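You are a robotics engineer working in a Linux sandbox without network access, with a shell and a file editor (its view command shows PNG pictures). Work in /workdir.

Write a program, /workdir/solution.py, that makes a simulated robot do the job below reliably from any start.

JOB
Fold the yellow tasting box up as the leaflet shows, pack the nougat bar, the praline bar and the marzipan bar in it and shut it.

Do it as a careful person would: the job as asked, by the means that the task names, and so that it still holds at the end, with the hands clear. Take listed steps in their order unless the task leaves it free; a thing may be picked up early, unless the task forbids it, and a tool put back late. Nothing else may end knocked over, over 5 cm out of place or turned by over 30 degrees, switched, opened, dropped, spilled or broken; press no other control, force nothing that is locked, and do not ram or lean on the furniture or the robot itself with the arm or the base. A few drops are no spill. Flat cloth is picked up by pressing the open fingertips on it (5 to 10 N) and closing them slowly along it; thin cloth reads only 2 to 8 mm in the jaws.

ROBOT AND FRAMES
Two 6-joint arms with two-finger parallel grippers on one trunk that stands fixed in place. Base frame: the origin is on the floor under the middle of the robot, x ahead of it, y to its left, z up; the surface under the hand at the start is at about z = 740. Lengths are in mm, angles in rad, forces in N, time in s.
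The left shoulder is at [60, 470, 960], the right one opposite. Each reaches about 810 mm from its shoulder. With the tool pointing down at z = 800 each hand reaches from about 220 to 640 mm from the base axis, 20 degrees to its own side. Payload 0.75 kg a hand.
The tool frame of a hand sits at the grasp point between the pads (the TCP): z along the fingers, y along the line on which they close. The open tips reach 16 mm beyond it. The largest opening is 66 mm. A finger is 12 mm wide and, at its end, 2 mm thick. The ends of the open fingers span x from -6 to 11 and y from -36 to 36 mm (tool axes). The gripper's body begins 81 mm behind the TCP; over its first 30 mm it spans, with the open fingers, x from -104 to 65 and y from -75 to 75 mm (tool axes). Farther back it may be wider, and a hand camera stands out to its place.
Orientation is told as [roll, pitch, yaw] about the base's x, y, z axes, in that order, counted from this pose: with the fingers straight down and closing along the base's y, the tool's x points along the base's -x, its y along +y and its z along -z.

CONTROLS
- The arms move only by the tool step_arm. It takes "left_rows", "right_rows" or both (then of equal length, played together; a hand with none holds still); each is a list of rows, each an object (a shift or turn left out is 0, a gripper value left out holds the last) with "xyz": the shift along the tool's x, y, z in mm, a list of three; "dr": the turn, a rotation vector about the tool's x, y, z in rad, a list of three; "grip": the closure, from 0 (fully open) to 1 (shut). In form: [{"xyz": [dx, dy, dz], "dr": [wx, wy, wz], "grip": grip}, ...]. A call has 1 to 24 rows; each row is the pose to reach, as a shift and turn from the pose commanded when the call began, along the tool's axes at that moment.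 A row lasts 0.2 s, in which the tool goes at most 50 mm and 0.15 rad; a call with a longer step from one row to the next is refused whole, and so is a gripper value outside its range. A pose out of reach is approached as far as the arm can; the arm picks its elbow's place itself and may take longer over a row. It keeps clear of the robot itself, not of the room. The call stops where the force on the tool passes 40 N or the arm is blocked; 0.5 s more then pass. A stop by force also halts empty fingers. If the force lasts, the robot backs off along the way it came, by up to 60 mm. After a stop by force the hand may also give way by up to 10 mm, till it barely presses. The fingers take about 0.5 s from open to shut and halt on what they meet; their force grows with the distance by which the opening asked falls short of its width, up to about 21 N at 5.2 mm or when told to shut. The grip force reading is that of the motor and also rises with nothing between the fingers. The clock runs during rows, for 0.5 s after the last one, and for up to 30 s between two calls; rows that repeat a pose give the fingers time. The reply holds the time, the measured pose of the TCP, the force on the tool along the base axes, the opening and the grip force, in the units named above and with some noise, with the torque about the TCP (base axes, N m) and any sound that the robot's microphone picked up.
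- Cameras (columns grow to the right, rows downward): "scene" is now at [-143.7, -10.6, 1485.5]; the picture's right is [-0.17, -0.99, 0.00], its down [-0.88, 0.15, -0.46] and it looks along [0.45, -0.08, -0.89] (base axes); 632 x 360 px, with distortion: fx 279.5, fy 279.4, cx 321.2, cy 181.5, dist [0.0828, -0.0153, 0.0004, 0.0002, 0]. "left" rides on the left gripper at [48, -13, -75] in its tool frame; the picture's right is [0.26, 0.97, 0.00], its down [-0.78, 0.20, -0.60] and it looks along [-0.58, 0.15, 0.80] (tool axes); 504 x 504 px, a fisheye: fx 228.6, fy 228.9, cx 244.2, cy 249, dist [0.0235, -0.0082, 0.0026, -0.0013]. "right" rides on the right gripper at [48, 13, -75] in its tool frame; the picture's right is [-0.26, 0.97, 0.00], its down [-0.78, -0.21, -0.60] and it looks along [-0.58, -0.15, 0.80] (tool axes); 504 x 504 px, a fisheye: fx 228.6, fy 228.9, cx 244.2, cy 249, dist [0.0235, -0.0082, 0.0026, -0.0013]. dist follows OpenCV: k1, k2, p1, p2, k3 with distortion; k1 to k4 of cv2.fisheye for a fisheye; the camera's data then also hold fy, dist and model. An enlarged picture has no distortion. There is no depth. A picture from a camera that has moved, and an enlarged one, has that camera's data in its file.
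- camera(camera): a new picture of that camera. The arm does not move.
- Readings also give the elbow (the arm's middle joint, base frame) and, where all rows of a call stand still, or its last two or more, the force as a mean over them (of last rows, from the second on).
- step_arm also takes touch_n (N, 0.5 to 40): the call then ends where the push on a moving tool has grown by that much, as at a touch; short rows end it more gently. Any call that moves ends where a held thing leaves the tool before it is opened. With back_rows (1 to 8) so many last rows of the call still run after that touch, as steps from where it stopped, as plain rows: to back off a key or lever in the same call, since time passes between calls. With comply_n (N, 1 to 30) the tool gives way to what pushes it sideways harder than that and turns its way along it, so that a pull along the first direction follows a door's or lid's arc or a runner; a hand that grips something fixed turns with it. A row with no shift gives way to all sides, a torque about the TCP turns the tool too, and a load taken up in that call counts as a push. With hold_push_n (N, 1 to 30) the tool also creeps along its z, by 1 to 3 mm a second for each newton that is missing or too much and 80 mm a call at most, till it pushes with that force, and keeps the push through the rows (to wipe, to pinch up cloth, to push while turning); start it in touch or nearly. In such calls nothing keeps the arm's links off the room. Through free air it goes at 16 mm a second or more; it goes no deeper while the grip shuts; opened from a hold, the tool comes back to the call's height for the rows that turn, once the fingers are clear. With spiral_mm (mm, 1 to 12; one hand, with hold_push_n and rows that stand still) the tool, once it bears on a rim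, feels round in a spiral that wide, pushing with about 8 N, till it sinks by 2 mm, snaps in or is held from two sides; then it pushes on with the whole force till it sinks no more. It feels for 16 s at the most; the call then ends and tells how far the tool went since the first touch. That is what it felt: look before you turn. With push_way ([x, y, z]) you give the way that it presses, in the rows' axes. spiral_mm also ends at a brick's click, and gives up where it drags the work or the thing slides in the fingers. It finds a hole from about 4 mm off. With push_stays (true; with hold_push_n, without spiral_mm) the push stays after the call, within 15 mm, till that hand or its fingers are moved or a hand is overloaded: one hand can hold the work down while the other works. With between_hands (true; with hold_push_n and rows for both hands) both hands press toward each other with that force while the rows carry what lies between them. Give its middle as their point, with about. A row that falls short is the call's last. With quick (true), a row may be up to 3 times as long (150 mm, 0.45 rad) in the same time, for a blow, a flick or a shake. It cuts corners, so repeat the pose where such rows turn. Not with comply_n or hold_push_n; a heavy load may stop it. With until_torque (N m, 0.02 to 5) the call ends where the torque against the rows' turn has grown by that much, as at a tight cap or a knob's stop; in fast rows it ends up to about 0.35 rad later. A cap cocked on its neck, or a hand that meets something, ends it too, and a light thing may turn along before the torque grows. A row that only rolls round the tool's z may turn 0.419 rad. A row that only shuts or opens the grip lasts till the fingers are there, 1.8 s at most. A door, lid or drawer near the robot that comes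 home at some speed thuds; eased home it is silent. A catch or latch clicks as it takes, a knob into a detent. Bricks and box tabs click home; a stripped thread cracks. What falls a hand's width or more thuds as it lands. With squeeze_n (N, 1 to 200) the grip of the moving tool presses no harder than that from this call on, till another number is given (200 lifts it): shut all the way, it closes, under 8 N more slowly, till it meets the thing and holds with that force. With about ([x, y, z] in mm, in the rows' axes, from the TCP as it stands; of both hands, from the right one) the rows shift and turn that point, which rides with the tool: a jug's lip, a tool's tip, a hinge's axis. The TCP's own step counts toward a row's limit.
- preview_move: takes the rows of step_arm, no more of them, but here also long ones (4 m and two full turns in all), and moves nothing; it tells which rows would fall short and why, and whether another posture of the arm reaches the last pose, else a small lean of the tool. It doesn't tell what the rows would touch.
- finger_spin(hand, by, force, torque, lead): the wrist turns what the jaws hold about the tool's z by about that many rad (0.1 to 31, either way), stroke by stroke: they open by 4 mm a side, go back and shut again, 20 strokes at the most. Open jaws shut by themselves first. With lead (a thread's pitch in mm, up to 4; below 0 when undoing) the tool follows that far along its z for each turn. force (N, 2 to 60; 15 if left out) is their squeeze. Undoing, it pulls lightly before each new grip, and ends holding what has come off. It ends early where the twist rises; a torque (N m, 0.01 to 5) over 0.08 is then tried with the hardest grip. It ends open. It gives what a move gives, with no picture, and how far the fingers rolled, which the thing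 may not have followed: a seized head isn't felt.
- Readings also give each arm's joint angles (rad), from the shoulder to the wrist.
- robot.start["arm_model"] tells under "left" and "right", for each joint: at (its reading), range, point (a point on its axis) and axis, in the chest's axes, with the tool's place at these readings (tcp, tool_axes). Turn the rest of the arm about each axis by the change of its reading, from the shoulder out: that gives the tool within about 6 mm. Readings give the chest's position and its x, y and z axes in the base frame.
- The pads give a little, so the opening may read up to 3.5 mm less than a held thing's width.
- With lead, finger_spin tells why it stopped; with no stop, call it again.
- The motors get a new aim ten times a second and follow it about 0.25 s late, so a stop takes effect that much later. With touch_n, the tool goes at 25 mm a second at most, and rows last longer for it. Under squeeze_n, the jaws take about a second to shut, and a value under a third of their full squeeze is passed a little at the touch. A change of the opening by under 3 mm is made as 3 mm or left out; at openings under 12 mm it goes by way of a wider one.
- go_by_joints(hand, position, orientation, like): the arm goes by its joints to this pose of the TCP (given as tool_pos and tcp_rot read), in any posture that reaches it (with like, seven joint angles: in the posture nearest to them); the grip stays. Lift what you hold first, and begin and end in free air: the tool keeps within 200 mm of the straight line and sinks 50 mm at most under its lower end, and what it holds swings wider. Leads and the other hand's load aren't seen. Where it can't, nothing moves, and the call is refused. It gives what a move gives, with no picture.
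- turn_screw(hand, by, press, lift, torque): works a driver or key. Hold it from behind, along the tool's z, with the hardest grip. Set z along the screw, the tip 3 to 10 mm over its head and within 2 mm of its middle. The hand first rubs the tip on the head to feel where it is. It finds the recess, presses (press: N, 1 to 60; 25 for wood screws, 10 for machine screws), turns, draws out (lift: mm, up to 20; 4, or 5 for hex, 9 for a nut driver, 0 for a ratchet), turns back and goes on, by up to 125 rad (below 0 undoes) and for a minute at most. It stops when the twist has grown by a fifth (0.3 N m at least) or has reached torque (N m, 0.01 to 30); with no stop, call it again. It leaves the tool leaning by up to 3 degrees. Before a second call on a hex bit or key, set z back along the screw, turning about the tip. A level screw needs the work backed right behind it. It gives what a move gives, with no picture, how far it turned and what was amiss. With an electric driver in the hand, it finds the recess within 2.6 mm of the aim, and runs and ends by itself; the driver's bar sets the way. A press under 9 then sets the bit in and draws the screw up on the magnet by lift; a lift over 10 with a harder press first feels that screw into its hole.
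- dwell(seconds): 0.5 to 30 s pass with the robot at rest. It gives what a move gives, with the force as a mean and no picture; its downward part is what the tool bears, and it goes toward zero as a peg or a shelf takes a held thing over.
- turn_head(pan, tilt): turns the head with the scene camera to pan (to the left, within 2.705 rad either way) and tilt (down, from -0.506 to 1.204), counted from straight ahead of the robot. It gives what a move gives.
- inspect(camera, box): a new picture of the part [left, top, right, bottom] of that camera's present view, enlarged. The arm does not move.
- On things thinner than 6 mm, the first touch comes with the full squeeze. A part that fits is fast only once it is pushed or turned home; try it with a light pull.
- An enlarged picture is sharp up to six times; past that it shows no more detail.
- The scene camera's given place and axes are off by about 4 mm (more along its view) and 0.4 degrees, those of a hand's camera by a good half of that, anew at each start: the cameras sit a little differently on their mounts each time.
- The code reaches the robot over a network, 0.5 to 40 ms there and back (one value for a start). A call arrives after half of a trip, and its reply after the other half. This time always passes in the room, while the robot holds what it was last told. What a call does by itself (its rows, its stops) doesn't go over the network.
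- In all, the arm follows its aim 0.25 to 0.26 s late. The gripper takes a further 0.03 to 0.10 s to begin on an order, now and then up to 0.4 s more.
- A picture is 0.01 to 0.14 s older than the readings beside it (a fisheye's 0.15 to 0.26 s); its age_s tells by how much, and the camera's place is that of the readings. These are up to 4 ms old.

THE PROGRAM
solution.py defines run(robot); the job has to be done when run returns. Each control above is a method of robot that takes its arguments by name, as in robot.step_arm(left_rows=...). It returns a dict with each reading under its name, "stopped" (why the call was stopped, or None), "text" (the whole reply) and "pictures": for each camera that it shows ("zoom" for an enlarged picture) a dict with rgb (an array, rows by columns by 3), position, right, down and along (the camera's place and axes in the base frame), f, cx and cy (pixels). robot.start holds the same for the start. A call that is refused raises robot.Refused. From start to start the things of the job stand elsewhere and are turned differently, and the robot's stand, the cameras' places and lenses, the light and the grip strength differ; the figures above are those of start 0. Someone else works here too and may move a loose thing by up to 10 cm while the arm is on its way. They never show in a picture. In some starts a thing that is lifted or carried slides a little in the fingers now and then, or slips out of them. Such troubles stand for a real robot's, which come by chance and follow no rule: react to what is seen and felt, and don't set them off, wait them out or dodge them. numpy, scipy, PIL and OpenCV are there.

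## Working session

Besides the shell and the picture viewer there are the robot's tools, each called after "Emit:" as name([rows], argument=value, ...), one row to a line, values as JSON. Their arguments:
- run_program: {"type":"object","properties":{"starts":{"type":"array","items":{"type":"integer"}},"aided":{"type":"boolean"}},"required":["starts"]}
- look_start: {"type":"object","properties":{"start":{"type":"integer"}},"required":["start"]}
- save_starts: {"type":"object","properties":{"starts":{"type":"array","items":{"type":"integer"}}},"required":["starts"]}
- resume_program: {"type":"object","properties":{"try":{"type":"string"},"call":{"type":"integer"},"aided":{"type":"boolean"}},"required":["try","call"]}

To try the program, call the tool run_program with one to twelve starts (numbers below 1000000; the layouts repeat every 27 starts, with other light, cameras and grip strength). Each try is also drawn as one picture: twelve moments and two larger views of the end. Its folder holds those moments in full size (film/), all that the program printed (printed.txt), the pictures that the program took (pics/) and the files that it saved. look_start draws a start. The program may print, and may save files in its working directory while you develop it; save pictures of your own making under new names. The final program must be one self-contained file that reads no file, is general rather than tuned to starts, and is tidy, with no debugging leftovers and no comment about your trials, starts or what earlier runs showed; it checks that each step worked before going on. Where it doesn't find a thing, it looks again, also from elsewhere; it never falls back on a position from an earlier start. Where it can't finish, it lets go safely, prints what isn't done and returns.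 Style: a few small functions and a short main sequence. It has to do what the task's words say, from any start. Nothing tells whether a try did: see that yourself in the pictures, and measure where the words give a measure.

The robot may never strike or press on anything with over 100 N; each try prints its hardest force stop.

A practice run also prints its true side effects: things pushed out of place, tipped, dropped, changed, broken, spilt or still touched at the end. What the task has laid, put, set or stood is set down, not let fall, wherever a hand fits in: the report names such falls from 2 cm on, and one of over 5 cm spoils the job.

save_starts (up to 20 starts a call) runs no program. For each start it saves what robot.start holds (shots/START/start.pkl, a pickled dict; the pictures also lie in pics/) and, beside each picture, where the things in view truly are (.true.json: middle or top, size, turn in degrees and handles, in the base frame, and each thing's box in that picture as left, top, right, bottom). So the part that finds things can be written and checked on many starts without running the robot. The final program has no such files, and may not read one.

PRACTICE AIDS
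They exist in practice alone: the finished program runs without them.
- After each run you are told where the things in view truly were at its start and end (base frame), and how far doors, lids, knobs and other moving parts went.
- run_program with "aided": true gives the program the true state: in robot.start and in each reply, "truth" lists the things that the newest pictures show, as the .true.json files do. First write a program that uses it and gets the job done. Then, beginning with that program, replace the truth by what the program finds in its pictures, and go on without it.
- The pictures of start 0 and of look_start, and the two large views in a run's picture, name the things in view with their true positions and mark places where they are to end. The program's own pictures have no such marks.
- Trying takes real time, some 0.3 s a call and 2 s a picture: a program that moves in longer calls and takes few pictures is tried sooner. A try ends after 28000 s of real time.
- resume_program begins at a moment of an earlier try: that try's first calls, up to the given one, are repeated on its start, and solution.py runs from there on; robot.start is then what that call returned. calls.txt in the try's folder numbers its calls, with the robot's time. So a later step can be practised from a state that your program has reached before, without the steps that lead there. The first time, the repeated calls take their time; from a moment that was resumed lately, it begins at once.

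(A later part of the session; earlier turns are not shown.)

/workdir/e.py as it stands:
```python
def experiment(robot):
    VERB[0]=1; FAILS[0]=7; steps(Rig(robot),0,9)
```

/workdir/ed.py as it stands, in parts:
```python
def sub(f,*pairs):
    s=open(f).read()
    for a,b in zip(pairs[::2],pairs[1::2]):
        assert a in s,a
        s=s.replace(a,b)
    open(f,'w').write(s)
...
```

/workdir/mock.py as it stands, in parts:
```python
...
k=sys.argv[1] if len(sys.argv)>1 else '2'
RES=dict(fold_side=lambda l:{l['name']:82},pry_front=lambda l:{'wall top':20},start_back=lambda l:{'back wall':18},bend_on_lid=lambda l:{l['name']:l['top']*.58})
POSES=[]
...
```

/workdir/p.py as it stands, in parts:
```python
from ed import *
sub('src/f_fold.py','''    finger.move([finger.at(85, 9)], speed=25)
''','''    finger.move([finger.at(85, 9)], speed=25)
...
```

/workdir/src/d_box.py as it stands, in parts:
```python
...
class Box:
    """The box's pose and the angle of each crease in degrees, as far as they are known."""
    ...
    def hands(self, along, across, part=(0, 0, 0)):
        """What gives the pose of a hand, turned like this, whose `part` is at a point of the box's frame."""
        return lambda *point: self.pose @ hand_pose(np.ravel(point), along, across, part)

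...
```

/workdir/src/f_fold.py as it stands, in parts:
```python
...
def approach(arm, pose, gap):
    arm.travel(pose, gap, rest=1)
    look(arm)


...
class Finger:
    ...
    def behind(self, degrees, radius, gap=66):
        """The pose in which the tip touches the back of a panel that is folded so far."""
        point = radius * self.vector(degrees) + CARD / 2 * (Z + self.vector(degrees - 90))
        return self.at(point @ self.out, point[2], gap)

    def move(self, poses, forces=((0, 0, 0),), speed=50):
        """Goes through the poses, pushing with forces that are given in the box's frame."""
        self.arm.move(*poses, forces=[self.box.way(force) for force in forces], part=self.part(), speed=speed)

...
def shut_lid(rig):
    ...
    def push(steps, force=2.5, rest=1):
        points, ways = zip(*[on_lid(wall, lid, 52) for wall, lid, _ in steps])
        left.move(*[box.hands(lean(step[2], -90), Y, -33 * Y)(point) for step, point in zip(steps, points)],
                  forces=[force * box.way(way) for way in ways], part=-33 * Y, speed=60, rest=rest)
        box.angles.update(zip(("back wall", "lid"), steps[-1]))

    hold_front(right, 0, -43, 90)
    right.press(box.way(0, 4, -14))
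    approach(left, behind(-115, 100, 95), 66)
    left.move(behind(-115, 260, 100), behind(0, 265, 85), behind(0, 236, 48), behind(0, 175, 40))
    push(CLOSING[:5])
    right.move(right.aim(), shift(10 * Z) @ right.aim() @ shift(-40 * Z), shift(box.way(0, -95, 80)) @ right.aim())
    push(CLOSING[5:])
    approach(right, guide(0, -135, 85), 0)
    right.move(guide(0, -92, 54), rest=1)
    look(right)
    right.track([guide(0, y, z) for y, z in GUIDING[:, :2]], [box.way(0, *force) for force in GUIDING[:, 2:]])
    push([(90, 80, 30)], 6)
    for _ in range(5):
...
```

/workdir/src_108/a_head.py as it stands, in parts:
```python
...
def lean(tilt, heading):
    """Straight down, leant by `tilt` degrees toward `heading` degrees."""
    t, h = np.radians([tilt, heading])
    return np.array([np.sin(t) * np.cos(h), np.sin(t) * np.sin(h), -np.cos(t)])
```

```bash
cd /workdir && python3 - <<'E'
from ed import *
sub('src/f_fold.py','''        left.move(*[box.hands(lean(step[2], -90), Y, -33 * Y)(point) for step, point in zip(steps, points)],''','''        left.move(*[backed.hands(lean(step[2], -90), Y, -33 * Y)(point) for step, point in zip(steps, points)],''',
'''    approach(left, behind(-115, 100, 95), 66)
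''','''    approach(left, behind(-115, 100, 95), 66)
    backed = Box(box.pose)  # the box gives way to the left hand, which must not follow it
''')
sub('mock.py',"RES=dict(","RES=dict(shut_lid=lambda l:{'lid':95,'back wall':87},")
E
cp e_full.py e.py; ./mk.sh; python3 mock.py; tail -3 /tmp/mock/log.txt | cut -c1-200
```

```text
#529 MARK after 8 shut t 774.900000000001 real 36
#512  look r [0,-2,-1] 86% 382,-58,-0 FW=89 WT=88 IW=91 BW=90 lid=62 flap=42 RS=89 RFE=89 RBE=94 RLW=76 LS=89 LFE=89 LBE=101 LLW=91
#529  survey 72% 382,-58,-0 FW=89 WT=88 IW=91 BW=96 lid=87 flap=63 RS=89 RFE=89 RBE=94 RLW=76 LS=89 LFE=89 LBE=101 LLW=91
#529 MARK after 8 shut t 774.900000000001 real 36
```

Emit:
run_program(starts=[135,136,137,138,139,140,141,142,143,144,145,146], aided=true)

```text
start 135: the program ran to its end; ended at 943 s after 585 calls; force stops 0; side effects: none; picture: runs/121_start135/film.png
truly, at the start (base frame, mm): yellow tasting box middle [451.0, 51.0, 741.0], turned -165.0 degrees; nougat bar middle [348.0, -268.0, 750.0], turned -109.0 degrees; yellow tasting box inside top [451.0, 49.0, 743.0], turned -165.0 degrees; praline bar middle [462.0, -299.0, 750.0], turned -160.0 degrees; marzipan bar middle [493.0, 418.0, 750.0], turned -143.0 degrees; yellow tasting box right front ear middle [333.0, 102.0, 741.0], turned to -0.0 degrees (shut 90.0, open 0.0); yellow tasting box right back ear middle [375.0, -52.0, 741.0], turned to 0.0 degrees (shut 90.0, open 0.0); yellow tasting box right lid wing middle [405.0, -125.0, 741.0], turned to 0.0 degrees (shut 90.0, open 0.0); yellow tasting box inner wall middle [418.0, 170.0, 741.0], turned to 0.0 degrees (shut 90.0, open 0.0); yellow tasting box wall top middle [424.0, 149.0, 741.0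], turned to -0.0 degrees (shut 90.0, open 0.0); yellow tasting box front wall middle [429.0, 128.0, 741.0], turned to -0.0 degrees (shut 90.0, open 0.0); yellow tasting box right side middle [354.0, 24.0, 741.0], turned to 0.0 degrees (shut 90.0, open 0.0); yellow tasting box lid middle [492.0, -99.0, 741.0], turned to -0.0 degrees (shut 90.0, open 0.0); yellow tasting box back wall middle [472.0, -27.0, 741.0], turned to -0.0 degrees (shut 90.0, open 0.0); yellow tasting box lid flap middle [510.0, -167.0, 741.0], turned to 0.0 degrees (shut 90.0, open 0.0); yellow tasting box left front ear middle [526.0, 155.0, 741.0], turned to 0.0 degrees (shut 90.0, open 0.0)
truly, at the end (base frame, mm): yellow tasting box middle [386.0, -56.0, 741.0], turned 4.0 degrees; nougat bar middle [386.0, -54.0, 753.0], turned 5.0 degrees; yellow tasting box inside top [385.0, -54.0, 743.0], turned 4.0 degrees; praline bar middle [434.0, -52.0, 753.0], turned 5.0 degrees; marzipan bar middle [341.0, -56.0, 753.0], turned 4.0 degrees; yellow tasting box wall top middle [389.0, -114.0, 779.0], turned to 82.3 degrees (shut 90.0, open 0.0); yellow tasting box front wall middle [390.0, -117.0, 760.0], turned to 89.2 degrees (shut 90.0, open 0.0); yellow tasting box inner wall middle [389.0, -110.0, 761.0], turned to 96.5 degrees (shut 90.0, open 0.0); yellow tasting box lid flap middle [389.0, -106.0, 759.0], turned to 82.8 degrees (shut 90.0, open 0.0); yellow tasting box left side middle [304.0, -61.0, 760.0], turned to 89.7 degrees (shut 90.0, open 0.0); yellow tasting box left lid wing middle [309.0, -55.0, 762.0], turned to 91.7 degrees (shut 90.0, open 0.0); yellow tasting box lid middle [385.0, -48.0, 776.0], turned to 96.3 degrees (shut 90.0, open 0.0)
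truly, parts that move: yellow tasting box right front ear turns from 90 (shut) to 0 (open) degrees: -0 at the start, -1.7 to 149.8 on the way, 89.5 at the end; yellow tasting box right back ear turns from 90 (shut) to 0 (open) degrees: 0 at the start, -1.7 to 146.3 on the way, 89.9 at the end; yellow tasting box right lid wing turns from 90 (shut) to 0 (open) degrees: 0 at the start, 0 to 157.2 on the way, 91.2 at the end; yellow tasting box inner wall turns from 90 (shut) to 0 (open) degrees: 0 at the start, 0 to 126.3 on the way, 96.5 at the end; yellow tasting box wall top turns from 90 (shut) to 0 (open) degrees: -0 at the start, -0 to 84.2 on the way, 82.3 at the end; yellow tasting box front wall turns from 90 (shut) to 0 (open) degrees: -0 at the start, -0.1 to 91 on the way, 89.2 at the end; yellow tasting box right side turns from 90 (shut) to 0 (open) degrees: 0 at the start, -0.1 to 135.1 on the way, 89.7 at the end; yellow tasting box lid turns from 90 (shut) to 0 (open) degrees: -0 at the start, -0.2 to 96.4 on the way, 96.3 at the end

start 136: the program ran to its end; ended at 902 s after 552 calls; force stops 0; side effects: none; picture: runs/121_start136/film.png
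truly, at the start (base frame, mm): yellow tasting box middle [389.0, 81.0, 741.0], turned 157.0 degrees; nougat bar middle [358.0, -293.0, 750.0], turned 175.0 degrees; yellow tasting box inside top [389.0, 79.0, 743.0], turned 157.0 degrees; praline bar middle [468.0, -255.0, 750.0], turned -18.0 degrees; marzipan bar middle [407.0, 327.0, 750.0], turned 24.0 degrees; yellow tasting box lid flap middle [302.0, -128.0, 741.0], turned to 0.0 degrees (shut 90.0, open 0.0); yellow tasting box lid middle [329.0, -63.0, 741.0], turned to -0.0 degrees (shut 90.0, open 0.0); yellow tasting box left lid wing middle [411.0, -100.0, 741.0], turned to 0.0 degrees (shut 90.0, open 0.0); yellow tasting box right side middle [297.0, 119.0, 741.0], turned to 0.0 degrees (shut 90.0, open 0.0); yellow tasting box right front ear middle [329.0, 194.0, 741.0], turned to 0.0 degrees (shut 90.0, open 0.0); yellow tasting box front wall middle [420.0, 155.0, 741.0], turned to -0.0 degrees (shut 90.0, open 0.0); yellow tasting box right lid wing middle [245.0, -30.0, 741.0], turned to 0.0 degrees (shut 90.0, open 0.0); yellow tasting box back wall middle [358.0, 7.0, 741.0], turned to -0.0 degrees (shut 90.0, open 0.0); yellow tasting box wall top middle [429.0, 175.0, 741.0], turned to -0.0 degrees (shut 90.0, open 0.0); yellow tasting box right back ear middle [266.0, 46.0, 741.0], turned to 0.0 degrees (shut 90.0, open 0.0); yellow tasting box inner wall middle [437.0, 195.0, 741.0], turned to 0.0 degrees (shut 90.0, open 0.0)
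truly, at the end (base frame, mm): yellow tasting box middle [390.0, -56.0, 741.0], turned 0.0 degrees; nougat bar middle [438.0, -54.0, 753.0], turned 179.0 degrees; yellow tasting box inside top [390.0, -55.0, 743.0], turned 0.0 degrees; praline bar middle [394.0, -51.0, 753.0], turned 0.0 degrees; marzipan bar middle [346.0, -48.0, 753.0], turned 180.0 degrees; yellow tasting box lid flap middle [391.0, 123.0, 846.0], turned to 60.5 degrees (shut 90.0, open 0.0); yellow tasting box wall top middle [389.0, -140.0, 774.0], turned to 44.6 degrees (shut 90.0, open 0.0); yellow tasting box inner wall middle [389.0, -122.0, 781.0], turned to 72.3 degrees (shut 90.0, open 0.0); yellow tasting box left lid wing middle [315.0, 75.0, 809.0], turned to 96.1 degrees (shut 90.0, open 0.0); yellow tasting box left front ear middle [328.0, -117.0, 762.0], turned to 83.8 degrees (shut 90.0, open 0.0); yellow tasting box front wall middle [389.0, -129.0, 756.0], turned to 52.6 degrees (shut 90.0, open 0.0); yellow tasting box lid middle [391.0, 80.0, 797.0], turned to 4.1 degrees (shut 90.0, open 0.0); yellow tasting box right lid wing middle [467.0, 74.0, 809.0], turned to 93.0 degrees (shut 90.0, open 0.0); yellow tasting box left side middle [306.0, -56.0, 760.0], turned to 84.4 degrees (shut 90.0, open 0.0); yellow tasting box right side middle [474.0, -57.0, 760.0], turned to 82.2 degrees (shut 90.0, open 0.0)
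truly, parts that move: yellow tasting box lid flap turns from 90 (shut) to 0 (open) degrees: 0 at the start, 0 to 105.5 on the way, 60.5 at the end; yellow tasting box lid turns from 90 (shut) to 0 (open) degrees: -0 at the start, -0.2 to 14.5 on the way, 4.1 at the end; yellow tasting box left lid wing turns from 90 (shut) to 0 (open) degrees: 0 at the start, 0 to 163 on the way, 96.1 at the end; yellow tasting box right side turns from 90 (shut) to 0 (open) degrees: 0 at the start, -0.1 to 135.6 on the way, 82.2 at the end; yellow tasting box right front ear turns from 90 (shut) to 0 (open) degrees: 0 at the start, -2.8 to 148.7 on the way, 83.1 at the end; yellow tasting box front wall turns from 90 (shut) to 0 (open) degrees: -0 at the start, -0.2 to 91.3 on the way, 52.6 at the end; yellow tasting box right lid wing turns from 90 (shut) to 0 (open) degrees: 0 at the start, 0 to 158.3 on the way, 93 at the end; yellow tasting box back wall turns from 90 (shut) to 0 (open) degrees: -0 at the start, -0.1 to 85.3 on the way, 33.9 at the end

start 137: the program ran to its end; ended at 924 s after 561 calls; force stops 0; side effects: none; picture: runs/121_start137/film.png
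truly, at the start (base frame, mm): yellow tasting box middle [435.0, 21.0, 741.0], turned -26.0 degrees; nougat bar middle [412.0, -315.0, 750.0], turned -68.0 degrees; yellow tasting box inside top [436.0, 23.0, 743.0], turned -26.0 degrees; praline bar middle [576.0, -255.0, 750.0], turned 72.0 degrees; marzipan bar middle [358.0, 284.0, 750.0], turned -5.0 degrees; yellow tasting box left back ear middle [380.0, 136.0, 741.0], turned to 0.0 degrees (shut 90.0, open 0.0); yellow tasting box left side middle [345.0, 65.0, 741.0], turned to 0.0 degrees (shut 90.0, open 0.0); yellow tasting box left lid wing middle [423.0, 203.0, 741.0], turned to 0.0 degrees (shut 90.0, open 0.0); yellow tasting box left front ear middle [310.0, -8.0, 741.0], turned to 0.0 degrees (shut 90.0, open 0.0); yellow tasting box inner wall middle [381.0, -90.0, 741.0], turned to 0.0 degrees (shut 90.0, open 0.0); yellow tasting box wall top middle [391.0, -71.0, 741.0], turned to -0.0 degrees (shut 90.0, open 0.0); yellow tasting box back wall middle [470.0, 94.0, 741.0], turned to -0.0 degrees (shut 90.0, open 0.0); yellow tasting box front wall middle [400.0, -51.0, 741.0], turned to -0.0 degrees (shut 90.0, open 0.0); yellow tasting box lid middle [503.0, 161.0, 741.0], turned to -0.0 degrees (shut 90.0, open 0.0); yellow tasting box right front ear middle [490.0, -95.0, 741.0], turned to -0.0 degrees (shut 90.0, open 0.0); yellow tasting box lid flap middle [534.0, 224.0, 741.0], turned to 0.0 degrees (shut 90.0, open 0.0)
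truly, at the end (base frame, mm): yellow tasting box middle [384.0, -57.0, 741.0], turned 1.0 degrees; nougat bar middle [431.0, -55.0, 753.0], turned 2.0 degrees; yellow tasting box inside top [384.0, -56.0, 743.0], turned 1.0 degrees; praline bar middle [384.0, -56.0, 753.0], turned -178.0 degrees; marzipan bar middle [339.0, -56.0, 753.0], turned -178.0 degrees; yellow tasting box wall top middle [385.0, -116.0, 779.0], turned to 85.8 degrees (shut 90.0, open 0.0); yellow tasting box front wall middle [385.0, -119.0, 760.0], turned to 89.2 degrees (shut 90.0, open 0.0); yellow tasting box inner wall middle [385.0, -112.0, 761.0], turned to 93.1 degrees (shut 90.0, open 0.0); yellow tasting box lid flap middle [385.0, -107.0, 759.0], turned to 82.7 degrees (shut 90.0, open 0.0); yellow tasting box left side middle [302.0, -59.0, 760.0], turned to 89.7 degrees (shut 90.0, open 0.0); yellow tasting box left lid wing middle [307.0, -54.0, 762.0], turned to 91.8 degrees (shut 90.0, open 0.0); yellow tasting box lid middle [383.0, -50.0, 776.0], turned to 96.4 degrees (shut 90.0, open 0.0)
truly, parts that move: yellow tasting box left back ear turns from 90 (shut) to 0 (open) degrees: 0 at the start, -5.1 to 148.9 on the way, 89.9 at the end; yellow tasting box left side turns from 90 (shut) to 0 (open) degrees: 0 at the start, -0.1 to 136.6 on the way, 89.7 at the end; yellow tasting box left lid wing turns from 90 (shut) to 0 (open) degrees: 0 at the start, -0.1 to 158.5 on the way, 91.8 at the end; yellow tasting box left front ear turns from 90 (shut) to 0 (open) degrees: 0 at the start, -5.1 to 148.6 on the way, 89.4 at the end; yellow tasting box inner wall turns from 90 (shut) to 0 (open) degrees: 0 at the start, 0 to 126.1 on the way, 93.1 at the end; yellow tasting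 box wall top turns from 90 (shut) to 0 (open) degrees: -0 at the start, -0 to 87.7 on the way, 85.8 at the end; yellow tasting box back wall turns from 90 (shut) to 0 (open) degrees: -0 at the start, -0.6 to 90.7 on the way, 86.4 at the end; yellow tasting box front wall turns from 90 (shut) to 0 (open) degrees: -0 at the start, -0.1 to 90.8 on the way, 89.2 at the end

start 138: the program ran to its end; ended at 918 s after 552 calls; force stops 0; side effects: none; picture: runs/121_start138/film.png
truly, at the start (base frame, mm): yellow tasting box middle [481.0, -64.0, 741.0], turned 8.0 degrees; nougat bar middle [436.0, -302.0, 750.0], turned -175.0 degrees; yellow tasting box inside top [481.0, -62.0, 743.0], turned 8.0 degrees; praline bar middle [579.0, -334.0, 750.0], turned 95.0 degrees; marzipan bar middle [396.0, 315.0, 750.0], turned -136.0 degrees; yellow tasting box left front ear middle [394.0, -158.0, 741.0], turned to 0.0 degrees (shut 90.0, open 0.0); yellow tasting box left side middle [382.0, -78.0, 741.0], turned to 0.0 degrees (shut 90.0, open 0.0); yellow tasting box inner wall middle [499.0, -186.0, 741.0], turned to 0.0 degrees (shut 90.0, open 0.0); yellow tasting box wall top middle [496.0, -165.0, 741.0], turned to -0.0 degrees (shut 90.0, open 0.0); yellow tasting box front wall middle [493.0, -143.0, 741.0], turned to -0.0 degrees (shut 90.0, open 0.0); yellow tasting box left lid wing middle [369.0, 80.0, 741.0], turned to 0.0 degrees (shut 90.0, open 0.0); yellow tasting box left back ear middle [371.0, 1.0, 741.0], turned to 0.0 degrees (shut 90.0, open 0.0); yellow tasting box lid middle [459.0, 90.0, 741.0], turned to -0.0 degrees (shut 90.0, open 0.0); yellow tasting box lid flap middle [449.0, 160.0, 741.0], turned to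 0.0 degrees (shut 90.0, open 0.0); yellow tasting box right front ear middle [591.0, -129.0, 741.0], turned to 0.0 degrees (shut 90.0, open 0.0); yellow tasting box back wall middle [470.0, 16.0, 741.0], turned to -0.0 degrees (shut 90.0, open 0.0)
truly, at the end (base frame, mm): yellow tasting box middle [391.0, -49.0, 741.0], turned 2.0 degrees; nougat bar middle [394.0, -51.0, 753.0], turned 3.0 degrees; yellow tasting box inside top [391.0, -48.0, 743.0], turned 2.0 degrees; praline bar middle [437.0, -47.0, 753.0], turned -178.0 degrees; marzipan bar middle [347.0, -49.0, 753.0], turned 3.0 degrees; yellow tasting box wall top middle [393.0, -108.0, 779.0], turned to 87.7 degrees (shut 90.0, open 0.0); yellow tasting box front wall middle [393.0, -111.0, 760.0], turned to 89.2 degrees (shut 90.0, open 0.0); yellow tasting box inner wall middle [393.0, -104.0, 761.0], turned to 91.2 degrees (shut 90.0, open 0.0); yellow tasting box lid flap middle [393.0, -99.0, 760.0], turned to 83.2 degrees (shut 90.0, open 0.0); yellow tasting box left side middle [309.0, -53.0, 760.0], turned to 89.7 degrees (shut 90.0, open 0.0); yellow tasting box left lid wing middle [313.0, -47.0, 763.0], turned to 89.1 degrees (shut 90.0, open 0.0); yellow tasting box lid middle [390.0, -42.0, 776.0], turned to 95.9 degrees (shut 90.0, open 0.0)
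truly, parts that move: yellow tasting box left front ear turns from 90 (shut) to 0 (open) degrees: 0 at the start, -9.3 to 151 on the way, 89.4 at the end; yellow tasting box left side turns from 90 (shut) to 0 (open) degrees: 0 at the start, 0 to 138.6 on the way, 89.7 at the end; yellow tasting box inner wall turns from 90 (shut) to 0 (open) degrees: 0 at the start, 0 to 125.3 on the way, 91.2 at the end; yellow tasting box wall top turns from 90 (shut) to 0 (open) degrees: -0 at the start, -0 to 89.7 on the way, 87.7 at the end; yellow tasting box front wall turns from 90 (shut) to 0 (open) degrees: -0 at the start, -0 to 91.8 on the way, 89.2 at the end; yellow tasting box left lid wing turns from 90 (shut) to 0 (open) degrees: 0 at the start, -0.1 to 152.1 on the way, 89.1 at the end; yellow tasting box left back ear turns from 90 (shut) to 0 (open) degrees: 0 at the start, -9.2 to 148.5 on the way, 89.2 at the end; yellow tasting box lid turns from 90 (shut) to 0 (open) degrees: -0 at the start, -0.1 to 95.9 on the way, 95.9 at the end

start 139: the program ran to its end; ended at 885 s after 541 calls; force stops 0; side effects: none; picture: runs/121_start139/film.png
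truly, at the start (base frame, mm): yellow tasting box middle [478.0, -55.0, 741.0], turned 7.0 degrees; nougat bar middle [370.0, -277.0, 750.0], turned 1.0 degrees; yellow tasting box inside top [478.0, -53.0, 743.0], turned 7.0 degrees; praline bar middle [570.0, -272.0, 750.0], turned -176.0 degrees; marzipan bar middle [487.0, 314.0, 750.0], turned -165.0 degrees; yellow tasting box left lid wing middle [369.0, 91.0, 741.0], turned to 0.0 degrees (shut 90.0, open 0.0); yellow tasting box left back ear middle [369.0, 12.0, 741.0], turned to 0.0 degrees (shut 90.0, open 0.0); yellow tasting box inner wall middle [493.0, -178.0, 741.0], turned to 0.0 degrees (shut 90.0, open 0.0); yellow tasting box wall top middle [490.0, -156.0, 741.0], turned to -0.0 degrees (shut 90.0, open 0.0); yellow tasting box lid middle [459.0, 99.0, 741.0], turned to -0.0 degrees (shut 90.0, open 0.0); yellow tasting box back wall middle [468.0, 25.0, 741.0], turned to -0.0 degrees (shut 90.0, open 0.0); yellow tasting box left side middle [378.0, -67.0, 741.0], turned to 0.0 degrees (shut 90.0, open 0.0); yellow tasting box front wall middle [488.0, -135.0, 741.0], turned to -0.0 degrees (shut 90.0, open 0.0); yellow tasting box lid flap middle [450.0, 169.0, 741.0], turned to 0.0 degrees (shut 90.0, open 0.0); yellow tasting box left front ear middle [389.0, -147.0, 741.0], turned to 0.0 degrees (shut 90.0, open 0.0); yellow tasting box right front ear middle [587.0, -123.0, 741.0], turned to -0.0 degrees (shut 90.0, open 0.0)
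truly, at the end (base frame, mm): yellow tasting box middle [380.0, -52.0, 741.0], turned 2.0 degrees; nougat bar middle [429.0, -51.0, 753.0], turned 2.0 degrees; yellow tasting box inside top [380.0, -50.0, 743.0], turned 2.0 degrees; praline bar middle [386.0, -53.0, 753.0], turned -3.0 degrees; marzipan bar middle [336.0, -49.0, 753.0], turned 1.0 degrees; yellow tasting box wall top middle [382.0, -111.0, 779.0], turned to 82.0 degrees (shut 90.0, open 0.0); yellow tasting box front wall middle [382.0, -114.0, 760.0], turned to 89.2 degrees (shut 90.0, open 0.0); yellow tasting box inner wall middle [382.0, -107.0, 761.0], turned to 96.8 degrees (shut 90.0, open 0.0); yellow tasting box lid flap middle [382.0, -102.0, 759.0], turned to 82.7 degrees (shut 90.0, open 0.0); yellow tasting box left side middle [299.0, -55.0, 760.0], turned to 89.8 degrees (shut 90.0, open 0.0); yellow tasting box left lid wing middle [304.0, -49.0, 762.0], turned to 92.3 degrees (shut 90.0, open 0.0); yellow tasting box lid middle [380.0, -45.0, 776.0], turned to 96.5 degrees (shut 90.0, open 0.0)
truly, parts that move: yellow tasting box left lid wing turns from 90 (shut) to 0 (open) degrees: 0 at the start, -0.1 to 158.6 on the way, 92.3 at the end; yellow tasting box left back ear turns from 90 (shut) to 0 (open) degrees: 0 at the start, -4.1 to 148.5 on the way, 89.2 at the end; yellow tasting box inner wall turns from 90 (shut) to 0 (open) degrees: 0 at the start, 0 to 127.3 on the way, 96.8 at the end; yellow tasting box wall top turns from 90 (shut) to 0 (open) degrees: -0 at the start, -0 to 83.7 on the way, 82 at the end; yellow tasting box lid turns from 90 (shut) to 0 (open) degrees: -0 at the start, -0.1 to 96.5 on the way, 96.5 at the end; yellow tasting box back wall turns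 from 90 (shut) to 0 (open) degrees: -0 at the start, -0.3 to 90.7 on the way, 86.3 at the end; yellow tasting box left side turns from 90 (shut) to 0 (open) degrees: 0 at the start, -0.1 to 136.2 on the way, 89.8 at the end; yellow tasting box front wall turns from 90 (shut) to 0 (open) degrees: -0 at the start, -0.1 to 92.3 on the way, 89.2 at the end

start 140: the program ran to its end; ended at 944 s after 570 calls; force stops 0; side effects: none; picture: runs/121_start140/film.png
truly, at the start (base frame, mm): yellow tasting box middle [354.0, -98.0, 741.0], turned 24.0 degrees; nougat bar middle [424.0, -410.0, 750.0], turned -77.0 degrees; yellow tasting box inside top [354.0, -97.0, 743.0], turned 24.0 degrees; praline bar middle [564.0, -249.0, 750.0], turned 142.0 degrees; marzipan bar middle [345.0, 330.0, 750.0], turned -23.0 degrees; yellow tasting box right lid wing middle [372.0, 83.0, 741.0], turned to 0.0 degrees (shut 90.0, open 0.0); yellow tasting box lid middle [291.0, 43.0, 741.0], turned to -0.0 degrees (shut 90.0, open 0.0); yellow tasting box right back ear middle [413.0, 15.0, 741.0], turned to 0.0 degrees (shut 90.0, open 0.0); yellow tasting box back wall middle [322.0, -25.0, 741.0], turned to -0.0 degrees (shut 90.0, open 0.0); yellow tasting box lid flap middle [262.0, 108.0, 741.0], turned to 0.0 degrees (shut 90.0, open 0.0); yellow tasting box right side middle [446.0, -57.0, 741.0], turned to 0.0 degrees (shut 90.0, open 0.0); yellow tasting box left lid wing middle [207.0, 9.0, 741.0], turned to 0.0 degrees (shut 90.0, open 0.0); yellow tasting box left back ear middle [231.0, -67.0, 741.0], turned to 0.0 degrees (shut 90.0, open 0.0); yellow tasting box left side middle [263.0, -139.0, 741.0], turned to 0.0 degrees (shut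 90.0, open 0.0); yellow tasting box right front ear middle [479.0, -131.0, 741.0], turned to -0.0 degrees (shut 90.0, open 0.0); yellow tasting box front wall middle [387.0, -172.0, 741.0], turned to -0.0 degrees (shut 90.0, open 0.0)
truly, at the end (base frame, mm): yellow tasting box middle [381.0, -60.0, 741.0], turned 5.0 degrees; nougat bar middle [428.0, -55.0, 753.0], turned 5.0 degrees; yellow tasting box inside top [381.0, -59.0, 743.0], turned 5.0 degrees; praline bar middle [386.0, -57.0, 753.0], turned -175.0 degrees; marzipan bar middle [338.0, -63.0, 753.0], turned 4.0 degrees; yellow tasting box wall top middle [386.0, -119.0, 779.0], turned to 88.3 degrees (shut 90.0, open 0.0); yellow tasting box front wall middle [386.0, -122.0, 760.0], turned to 89.1 degrees (shut 90.0, open 0.0); yellow tasting box inner wall middle [385.0, -115.0, 761.0], turned to 90.6 degrees (shut 90.0, open 0.0); yellow tasting box lid flap middle [385.0, -110.0, 758.0], turned to 82.1 degrees (shut 90.0, open 0.0); yellow tasting box left side middle [300.0, -67.0, 760.0], turned to 89.8 degrees (shut 90.0, open 0.0); yellow tasting box left lid wing middle [305.0, -61.0, 762.0], turned to 92.8 degrees (shut 90.0, open 0.0); yellow tasting box lid middle [381.0, -53.0, 775.0], turned to 97.0 degrees (shut 90.0, open 0.0)
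truly, parts that move: yellow tasting box right lid wing turns from 90 (shut) to 0 (open) degrees: 0 at the start, 0 to 159.6 on the way, 92 at the end; yellow tasting box lid turns from 90 (shut) to 0 (open) degrees: -0 at the start, -0.1 to 97 on the way, 97 at the end; yellow tasting box right back ear turns from 90 (shut) to 0 (open) degrees: 0 at the start, -8.4 to 148.6 on the way, 89.5 at the end; yellow tasting box back wall turns from 90 (shut) to 0 (open) degrees: -0 at the start, -0.2 to 90.7 on the way, 86.3 at the end; yellow tasting box lid flap turns from 90 (shut) to 0 (open) degrees: 0 at the start, 0 to 118.6 on the way, 82.1 at the end; yellow tasting box right side turns from 90 (shut) to 0 (open) degrees: 0 at the start, -0.1 to 137.9 on the way, 89.8 at the end; yellow tasting box left lid wing turns from 90 (shut) to 0 (open) degrees: 0 at the start, 0 to 160.9 on the way, 92.8 at the end; yellow tasting box left back ear turns from 90 (shut) to 0 (open) degrees: 0 at the start, -5.2 to 147.8 on the way, 89.5 at the end

start 141: the program ran to its end; ended at 924 s after 560 calls; force stops 0; side effects: none; picture: runs/121_start141/film.png
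truly, at the start (base frame, mm): yellow tasting box middle [438.0, -33.0, 741.0], turned 10.0 degrees; nougat bar middle [528.0, -225.0, 750.0], turned 128.0 degrees; yellow tasting box inside top [438.0, -31.0, 743.0], turned 10.0 degrees; praline bar middle [471.0, -372.0, 750.0], turned -108.0 degrees; marzipan bar middle [472.0, 383.0, 750.0], turned 103.0 degrees; yellow tasting box left lid wing middle [322.0, 107.0, 741.0], turned to 0.0 degrees (shut 90.0, open 0.0); yellow tasting box left back ear middle [326.0, 29.0, 741.0], turned to 0.0 degrees (shut 90.0, open 0.0); yellow tasting box lid middle [412.0, 120.0, 741.0], turned to -0.0 degrees (shut 90.0, open 0.0); yellow tasting box back wall middle [424.0, 46.0, 741.0], turned to -0.0 degrees (shut 90.0, open 0.0); yellow tasting box left front ear middle [353.0, -129.0, 741.0], turned to 0.0 degrees (shut 90.0, open 0.0); yellow tasting box inner wall middle [459.0, -155.0, 741.0], turned to 0.0 degrees (shut 90.0, open 0.0); yellow tasting box lid flap middle [400.0, 190.0, 741.0], turned to 0.0 degrees (shut 90.0, open 0.0); yellow tasting box wall top middle [455.0, -133.0, 741.0], turned to -0.0 degrees (shut 90.0, open 0.0); yellow tasting box left side middle [339.0, -50.0, 741.0], turned to 0.0 degrees (shut 90.0, open 0.0); yellow tasting box front wall middle [452.0, -112.0, 741.0], turned to -0.0 degrees (shut 90.0, open 0.0); yellow tasting box right lid wing middle [500.0, 138.0, 741.0], turned to 0.0 degrees (shut 90.0, open 0.0)
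truly, at the end (base frame, mm): yellow tasting box middle [381.0, -58.0, 741.0], turned 2.0 degrees; nougat bar middle [381.0, -55.0, 753.0], turned -178.0 degrees; yellow tasting box inside top [381.0, -57.0, 743.0], turned 2.0 degrees; praline bar middle [430.0, -52.0, 753.0], turned 3.0 degrees; marzipan bar middle [336.0, -58.0, 753.0], turned -177.0 degrees; yellow tasting box wall top middle [383.0, -117.0, 779.0], turned to 88.2 degrees (shut 90.0, open 0.0); yellow tasting box front wall middle [384.0, -120.0, 760.0], turned to 89.2 degrees (shut 90.0, open 0.0); yellow tasting box inner wall middle [383.0, -113.0, 761.0], turned to 90.7 degrees (shut 90.0, open 0.0); yellow tasting box lid flap middle [383.0, -108.0, 758.0], turned to 82.5 degrees (shut 90.0, open 0.0); yellow tasting box left side middle [299.0, -62.0, 760.0], turned to 89.8 degrees (shut 90.0, open 0.0); yellow tasting box left lid wing middle [305.0, -56.0, 762.0], turned to 93.4 degrees (shut 90.0, open 0.0); yellow tasting box lid middle [381.0, -51.0, 776.0], turned to 96.6 degrees (shut 90.0, open 0.0)
truly, parts that move: yellow tasting box left lid wing turns from 90 (shut) to 0 (open) degrees: 0 at the start, -0.1 to 160.1 on the way, 93.4 at the end; yellow tasting box left back ear turns from 90 (shut) to 0 (open) degrees: 0 at the start, -4.2 to 149.5 on the way, 89.2 at the end; yellow tasting box lid turns from 90 (shut) to 0 (open) degrees: -0 at the start, -0.2 to 96.6 on the way, 96.6 at the end; yellow tasting box back wall turns from 90 (shut) to 0 (open) degrees: -0 at the start, -0.4 to 90.7 on the way, 86.3 at the end; yellow tasting box left front ear turns from 90 (shut) to 0 (open) degrees: 0 at the start, -4.3 to 151.2 on the way, 89.4 at the end; yellow tasting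 box inner wall turns from 90 (shut) to 0 (open) degrees: 0 at the start, 0 to 125.7 on the way, 90.7 at the end; yellow tasting box lid flap turns from 90 (shut) to 0 (open) degrees: 0 at the start, 0 to 111.4 on the way, 82.5 at the end; yellow tasting box wall top turns from 90 (shut) to 0 (open) degrees: -0 at the start, -0 to 90.2 on the way, 88.2 at the end

start 142: the program ran to its end; ended at 951 s after 573 calls; force stops 0; side effects: none; picture: runs/121_start142/film.png
truly, at the start (base frame, mm): yellow tasting box middle [479.0, 103.0, 741.0], turned 15.0 degrees; nougat bar middle [546.0, -268.0, 750.0], turned -113.0 degrees; yellow tasting box inside top [478.0, 105.0, 743.0], turned 15.0 degrees; praline bar middle [638.0, -196.0, 750.0], turned 121.0 degrees; marzipan bar middle [323.0, -6.0, 750.0], turned 88.0 degrees; yellow tasting box left back ear middle [361.0, 153.0, 741.0], turned to 0.0 degrees (shut 90.0, open 0.0); yellow tasting box left side middle [382.0, 77.0, 741.0], turned to 0.0 degrees (shut 90.0, open 0.0); yellow tasting box left lid wing middle [350.0, 231.0, 741.0], turned to 0.0 degrees (shut 90.0, open 0.0); yellow tasting box back wall middle [457.0, 180.0, 741.0], turned to -0.0 degrees (shut 90.0, open 0.0); yellow tasting box left front ear middle [404.0, -1.0, 741.0], turned to 0.0 degrees (shut 90.0, open 0.0); yellow tasting box lid middle [437.0, 253.0, 741.0], turned to -0.0 degrees (shut 90.0, open 0.0); yellow tasting box front wall middle [500.0, 26.0, 741.0], turned to -0.0 degrees (shut 90.0, open 0.0); yellow tasting box wall top middle [506.0, 5.0, 741.0], turned to -0.0 degrees (shut 90.0, open 0.0); yellow tasting box lid flap middle [419.0, 321.0, 741.0], turned to 0.0 degrees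 (shut 90.0, open 0.0); yellow tasting box inner wall middle [511.0, -16.0, 741.0], turned to 0.0 degrees (shut 90.0, open 0.0); yellow tasting box right back ear middle [554.0, 206.0, 741.0], turned to 0.0 degrees (shut 90.0, open 0.0)
truly, at the end (base frame, mm): yellow tasting box middle [382.0, -60.0, 741.0], turned 0.0 degrees; nougat bar middle [430.0, -59.0, 753.0], turned 4.0 degrees; yellow tasting box inside top [382.0, -58.0, 743.0], turned 0.0 degrees; praline bar middle [382.0, -59.0, 753.0], turned -180.0 degrees; marzipan bar middle [336.0, -55.0, 753.0], turned -179.0 degrees; yellow tasting box wall top middle [382.0, -119.0, 779.0], turned to 81.6 degrees (shut 90.0, open 0.0); yellow tasting box front wall middle [383.0, -122.0, 760.0], turned to 89.2 degrees (shut 90.0, open 0.0); yellow tasting box inner wall middle [382.0, -115.0, 761.0], turned to 97.2 degrees (shut 90.0, open 0.0); yellow tasting box lid flap middle [382.0, -110.0, 759.0], turned to 82.8 degrees (shut 90.0, open 0.0); yellow tasting box left side middle [300.0, -61.0, 760.0], turned to 89.7 degrees (shut 90.0, open 0.0); yellow tasting box left lid wing middle [306.0, -55.0, 762.0], turned to 94.1 degrees (shut 90.0, open 0.0); yellow tasting box lid middle [382.0, -53.0, 776.0], turned to 96.3 degrees (shut 90.0, open 0.0); class paper cup middle [303.0, 783.0, 788.0], turned -45.0 degrees
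truly, parts that move: yellow tasting box left back ear turns from 90 (shut) to 0 (open) degrees: 0 at the start, -5 to 147.7 on the way, 89.8 at the end; yellow tasting box left side turns from 90 (shut) to 0 (open) degrees: 0 at the start, -0.1 to 136.6 on the way, 89.7 at the end; yellow tasting box left lid wing turns from 90 (shut) to 0 (open) degrees: 0 at the start, -0.1 to 162.8 on the way, 94.1 at the end; yellow tasting box back wall turns from 90 (shut) to 0 (open) degrees: -0 at the start, -0.2 to 90.7 on the way, 86.3 at the end; yellow tasting box left front ear turns from 90 (shut) to 0 (open) degrees: 0 at the start, -5 to 153.9 on the way, 89.5 at the end; yellow tasting box lid turns from 90 (shut) to 0 (open) degrees: -0 at the start, -0.2 to 96.3 on the way, 96.3 at the end; yellow tasting box front wall turns from 90 (shut) to 0 (open) degrees: -0 at the start, -0.1 to 91.7 on the way, 89.2 at the end; yellow tasting box wall top turns from 90 (shut) to 0 (open) degrees: -0 at the start, -0 to 83 on the way, 81.6 at the end

start 143: the program ran to its end; ended at 1002 s after 630 calls; force stops 0; side effects: none; picture: runs/121_start143/film.png
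truly, at the start (base frame, mm): yellow tasting box middle [484.0, 77.0, 741.0], turned -33.0 degrees; nougat bar middle [575.0, -227.0, 750.0], turned -35.0 degrees; yellow tasting box inside top [485.0, 78.0, 743.0], turned -33.0 degrees; praline bar middle [377.0, -240.0, 750.0], turned -175.0 degrees; marzipan bar middle [394.0, 271.0, 750.0], turned 78.0 degrees; yellow tasting box left front ear middle [356.0, 64.0, 741.0], turned to 0.0 degrees (shut 90.0, open 0.0); yellow tasting box left side middle [400.0, 132.0, 741.0], turned to 0.0 degrees (shut 90.0, open 0.0); yellow tasting box left back ear middle [444.0, 198.0, 741.0], turned to 0.0 degrees (shut 90.0, open 0.0); yellow tasting box front wall middle [440.0, 10.0, 741.0], turned to -0.0 degrees (shut 90.0, open 0.0); yellow tasting box wall top middle [428.0, -9.0, 741.0], turned to -0.0 degrees (shut 90.0, open 0.0); yellow tasting box inner wall middle [417.0, -27.0, 741.0], turned to 0.0 degrees (shut 90.0, open 0.0); yellow tasting box back wall middle [528.0, 144.0, 741.0], turned to -0.0 degrees (shut 90.0, open 0.0); yellow tasting box left lid wing middle [495.0, 258.0, 741.0], turned to 0.0 degrees (shut 90.0, open 0.0); yellow tasting box lid middle [569.0, 207.0, 741.0], turned to -0.0 degrees (shut 90.0, open 0.0); yellow tasting box right front ear middle [524.0, -45.0, 741.0], turned to -0.0 degrees (shut 90.0, open 0.0); yellow tasting box right side middle [568.0, 22.0, 741.0], turned to 0.0 degrees (shut 90.0, open 0.0)
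truly, at the end (base frame, mm): yellow tasting box middle [374.0, -55.0, 741.0], turned 5.0 degrees; nougat bar middle [422.0, -51.0, 753.0], turned -175.0 degrees; yellow tasting box inside top [373.0, -54.0, 743.0], turned 5.0 degrees; praline bar middle [376.0, -53.0, 753.0], turned 6.0 degrees; marzipan bar middle [329.0, -59.0, 753.0], turned -174.0 degrees; yellow tasting box wall top middle [379.0, -114.0, 779.0], turned to 87.9 degrees (shut 90.0, open 0.0); yellow tasting box front wall middle [379.0, -117.0, 760.0], turned to 89.1 degrees (shut 90.0, open 0.0); yellow tasting box inner wall middle [379.0, -110.0, 761.0], turned to 91.0 degrees (shut 90.0, open 0.0); yellow tasting box lid flap middle [378.0, -105.0, 758.0], turned to 82.5 degrees (shut 90.0, open 0.0); yellow tasting box left side middle [292.0, -63.0, 760.0], turned to 89.7 degrees (shut 90.0, open 0.0); yellow tasting box left lid wing middle [297.0, -57.0, 762.0], turned to 94.4 degrees (shut 90.0, open 0.0); yellow tasting box lid middle [373.0, -48.0, 776.0], turned to 96.6 degrees (shut 90.0, open 0.0)
truly, parts that move: yellow tasting box left front ear turns from 90 (shut) to 0 (open) degrees: 0 at the start, -14.8 to 149.7 on the way, 89.4 at the end; yellow tasting box left side turns from 90 (shut) to 0 (open) degrees: 0 at the start, -0.1 to 141 on the way, 89.7 at the end; yellow tasting box left back ear turns from 90 (shut) to 0 (open) degrees: 0 at the start, -14.8 to 150.4 on the way, 89.4 at the end; yellow tasting box front wall turns from 90 (shut) to 0 (open) degrees: -0 at the start, -0.1 to 90.8 on the way, 89.1 at the end; yellow tasting box wall top turns from 90 (shut) to 0 (open) degrees: -0 at the start, -0 to 90.2 on the way, 87.9 at the end; yellow tasting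 box inner wall turns from 90 (shut) to 0 (open) degrees: 0 at the start, 0 to 125.7 on the way, 91 at the end; yellow tasting box back wall turns from 90 (shut) to 0 (open) degrees: -0 at the start, -0.1 to 90.8 on the way, 86.3 at the end; yellow tasting box left lid wing turns from 90 (shut) to 0 (open) degrees: 0 at the start, -0.1 to 163.7 on the way, 94.4 at the end

start 144: the program ran to its end; ended at 895 s after 532 calls; force stops 0; side effects: none; picture: runs/121_start144/film.png
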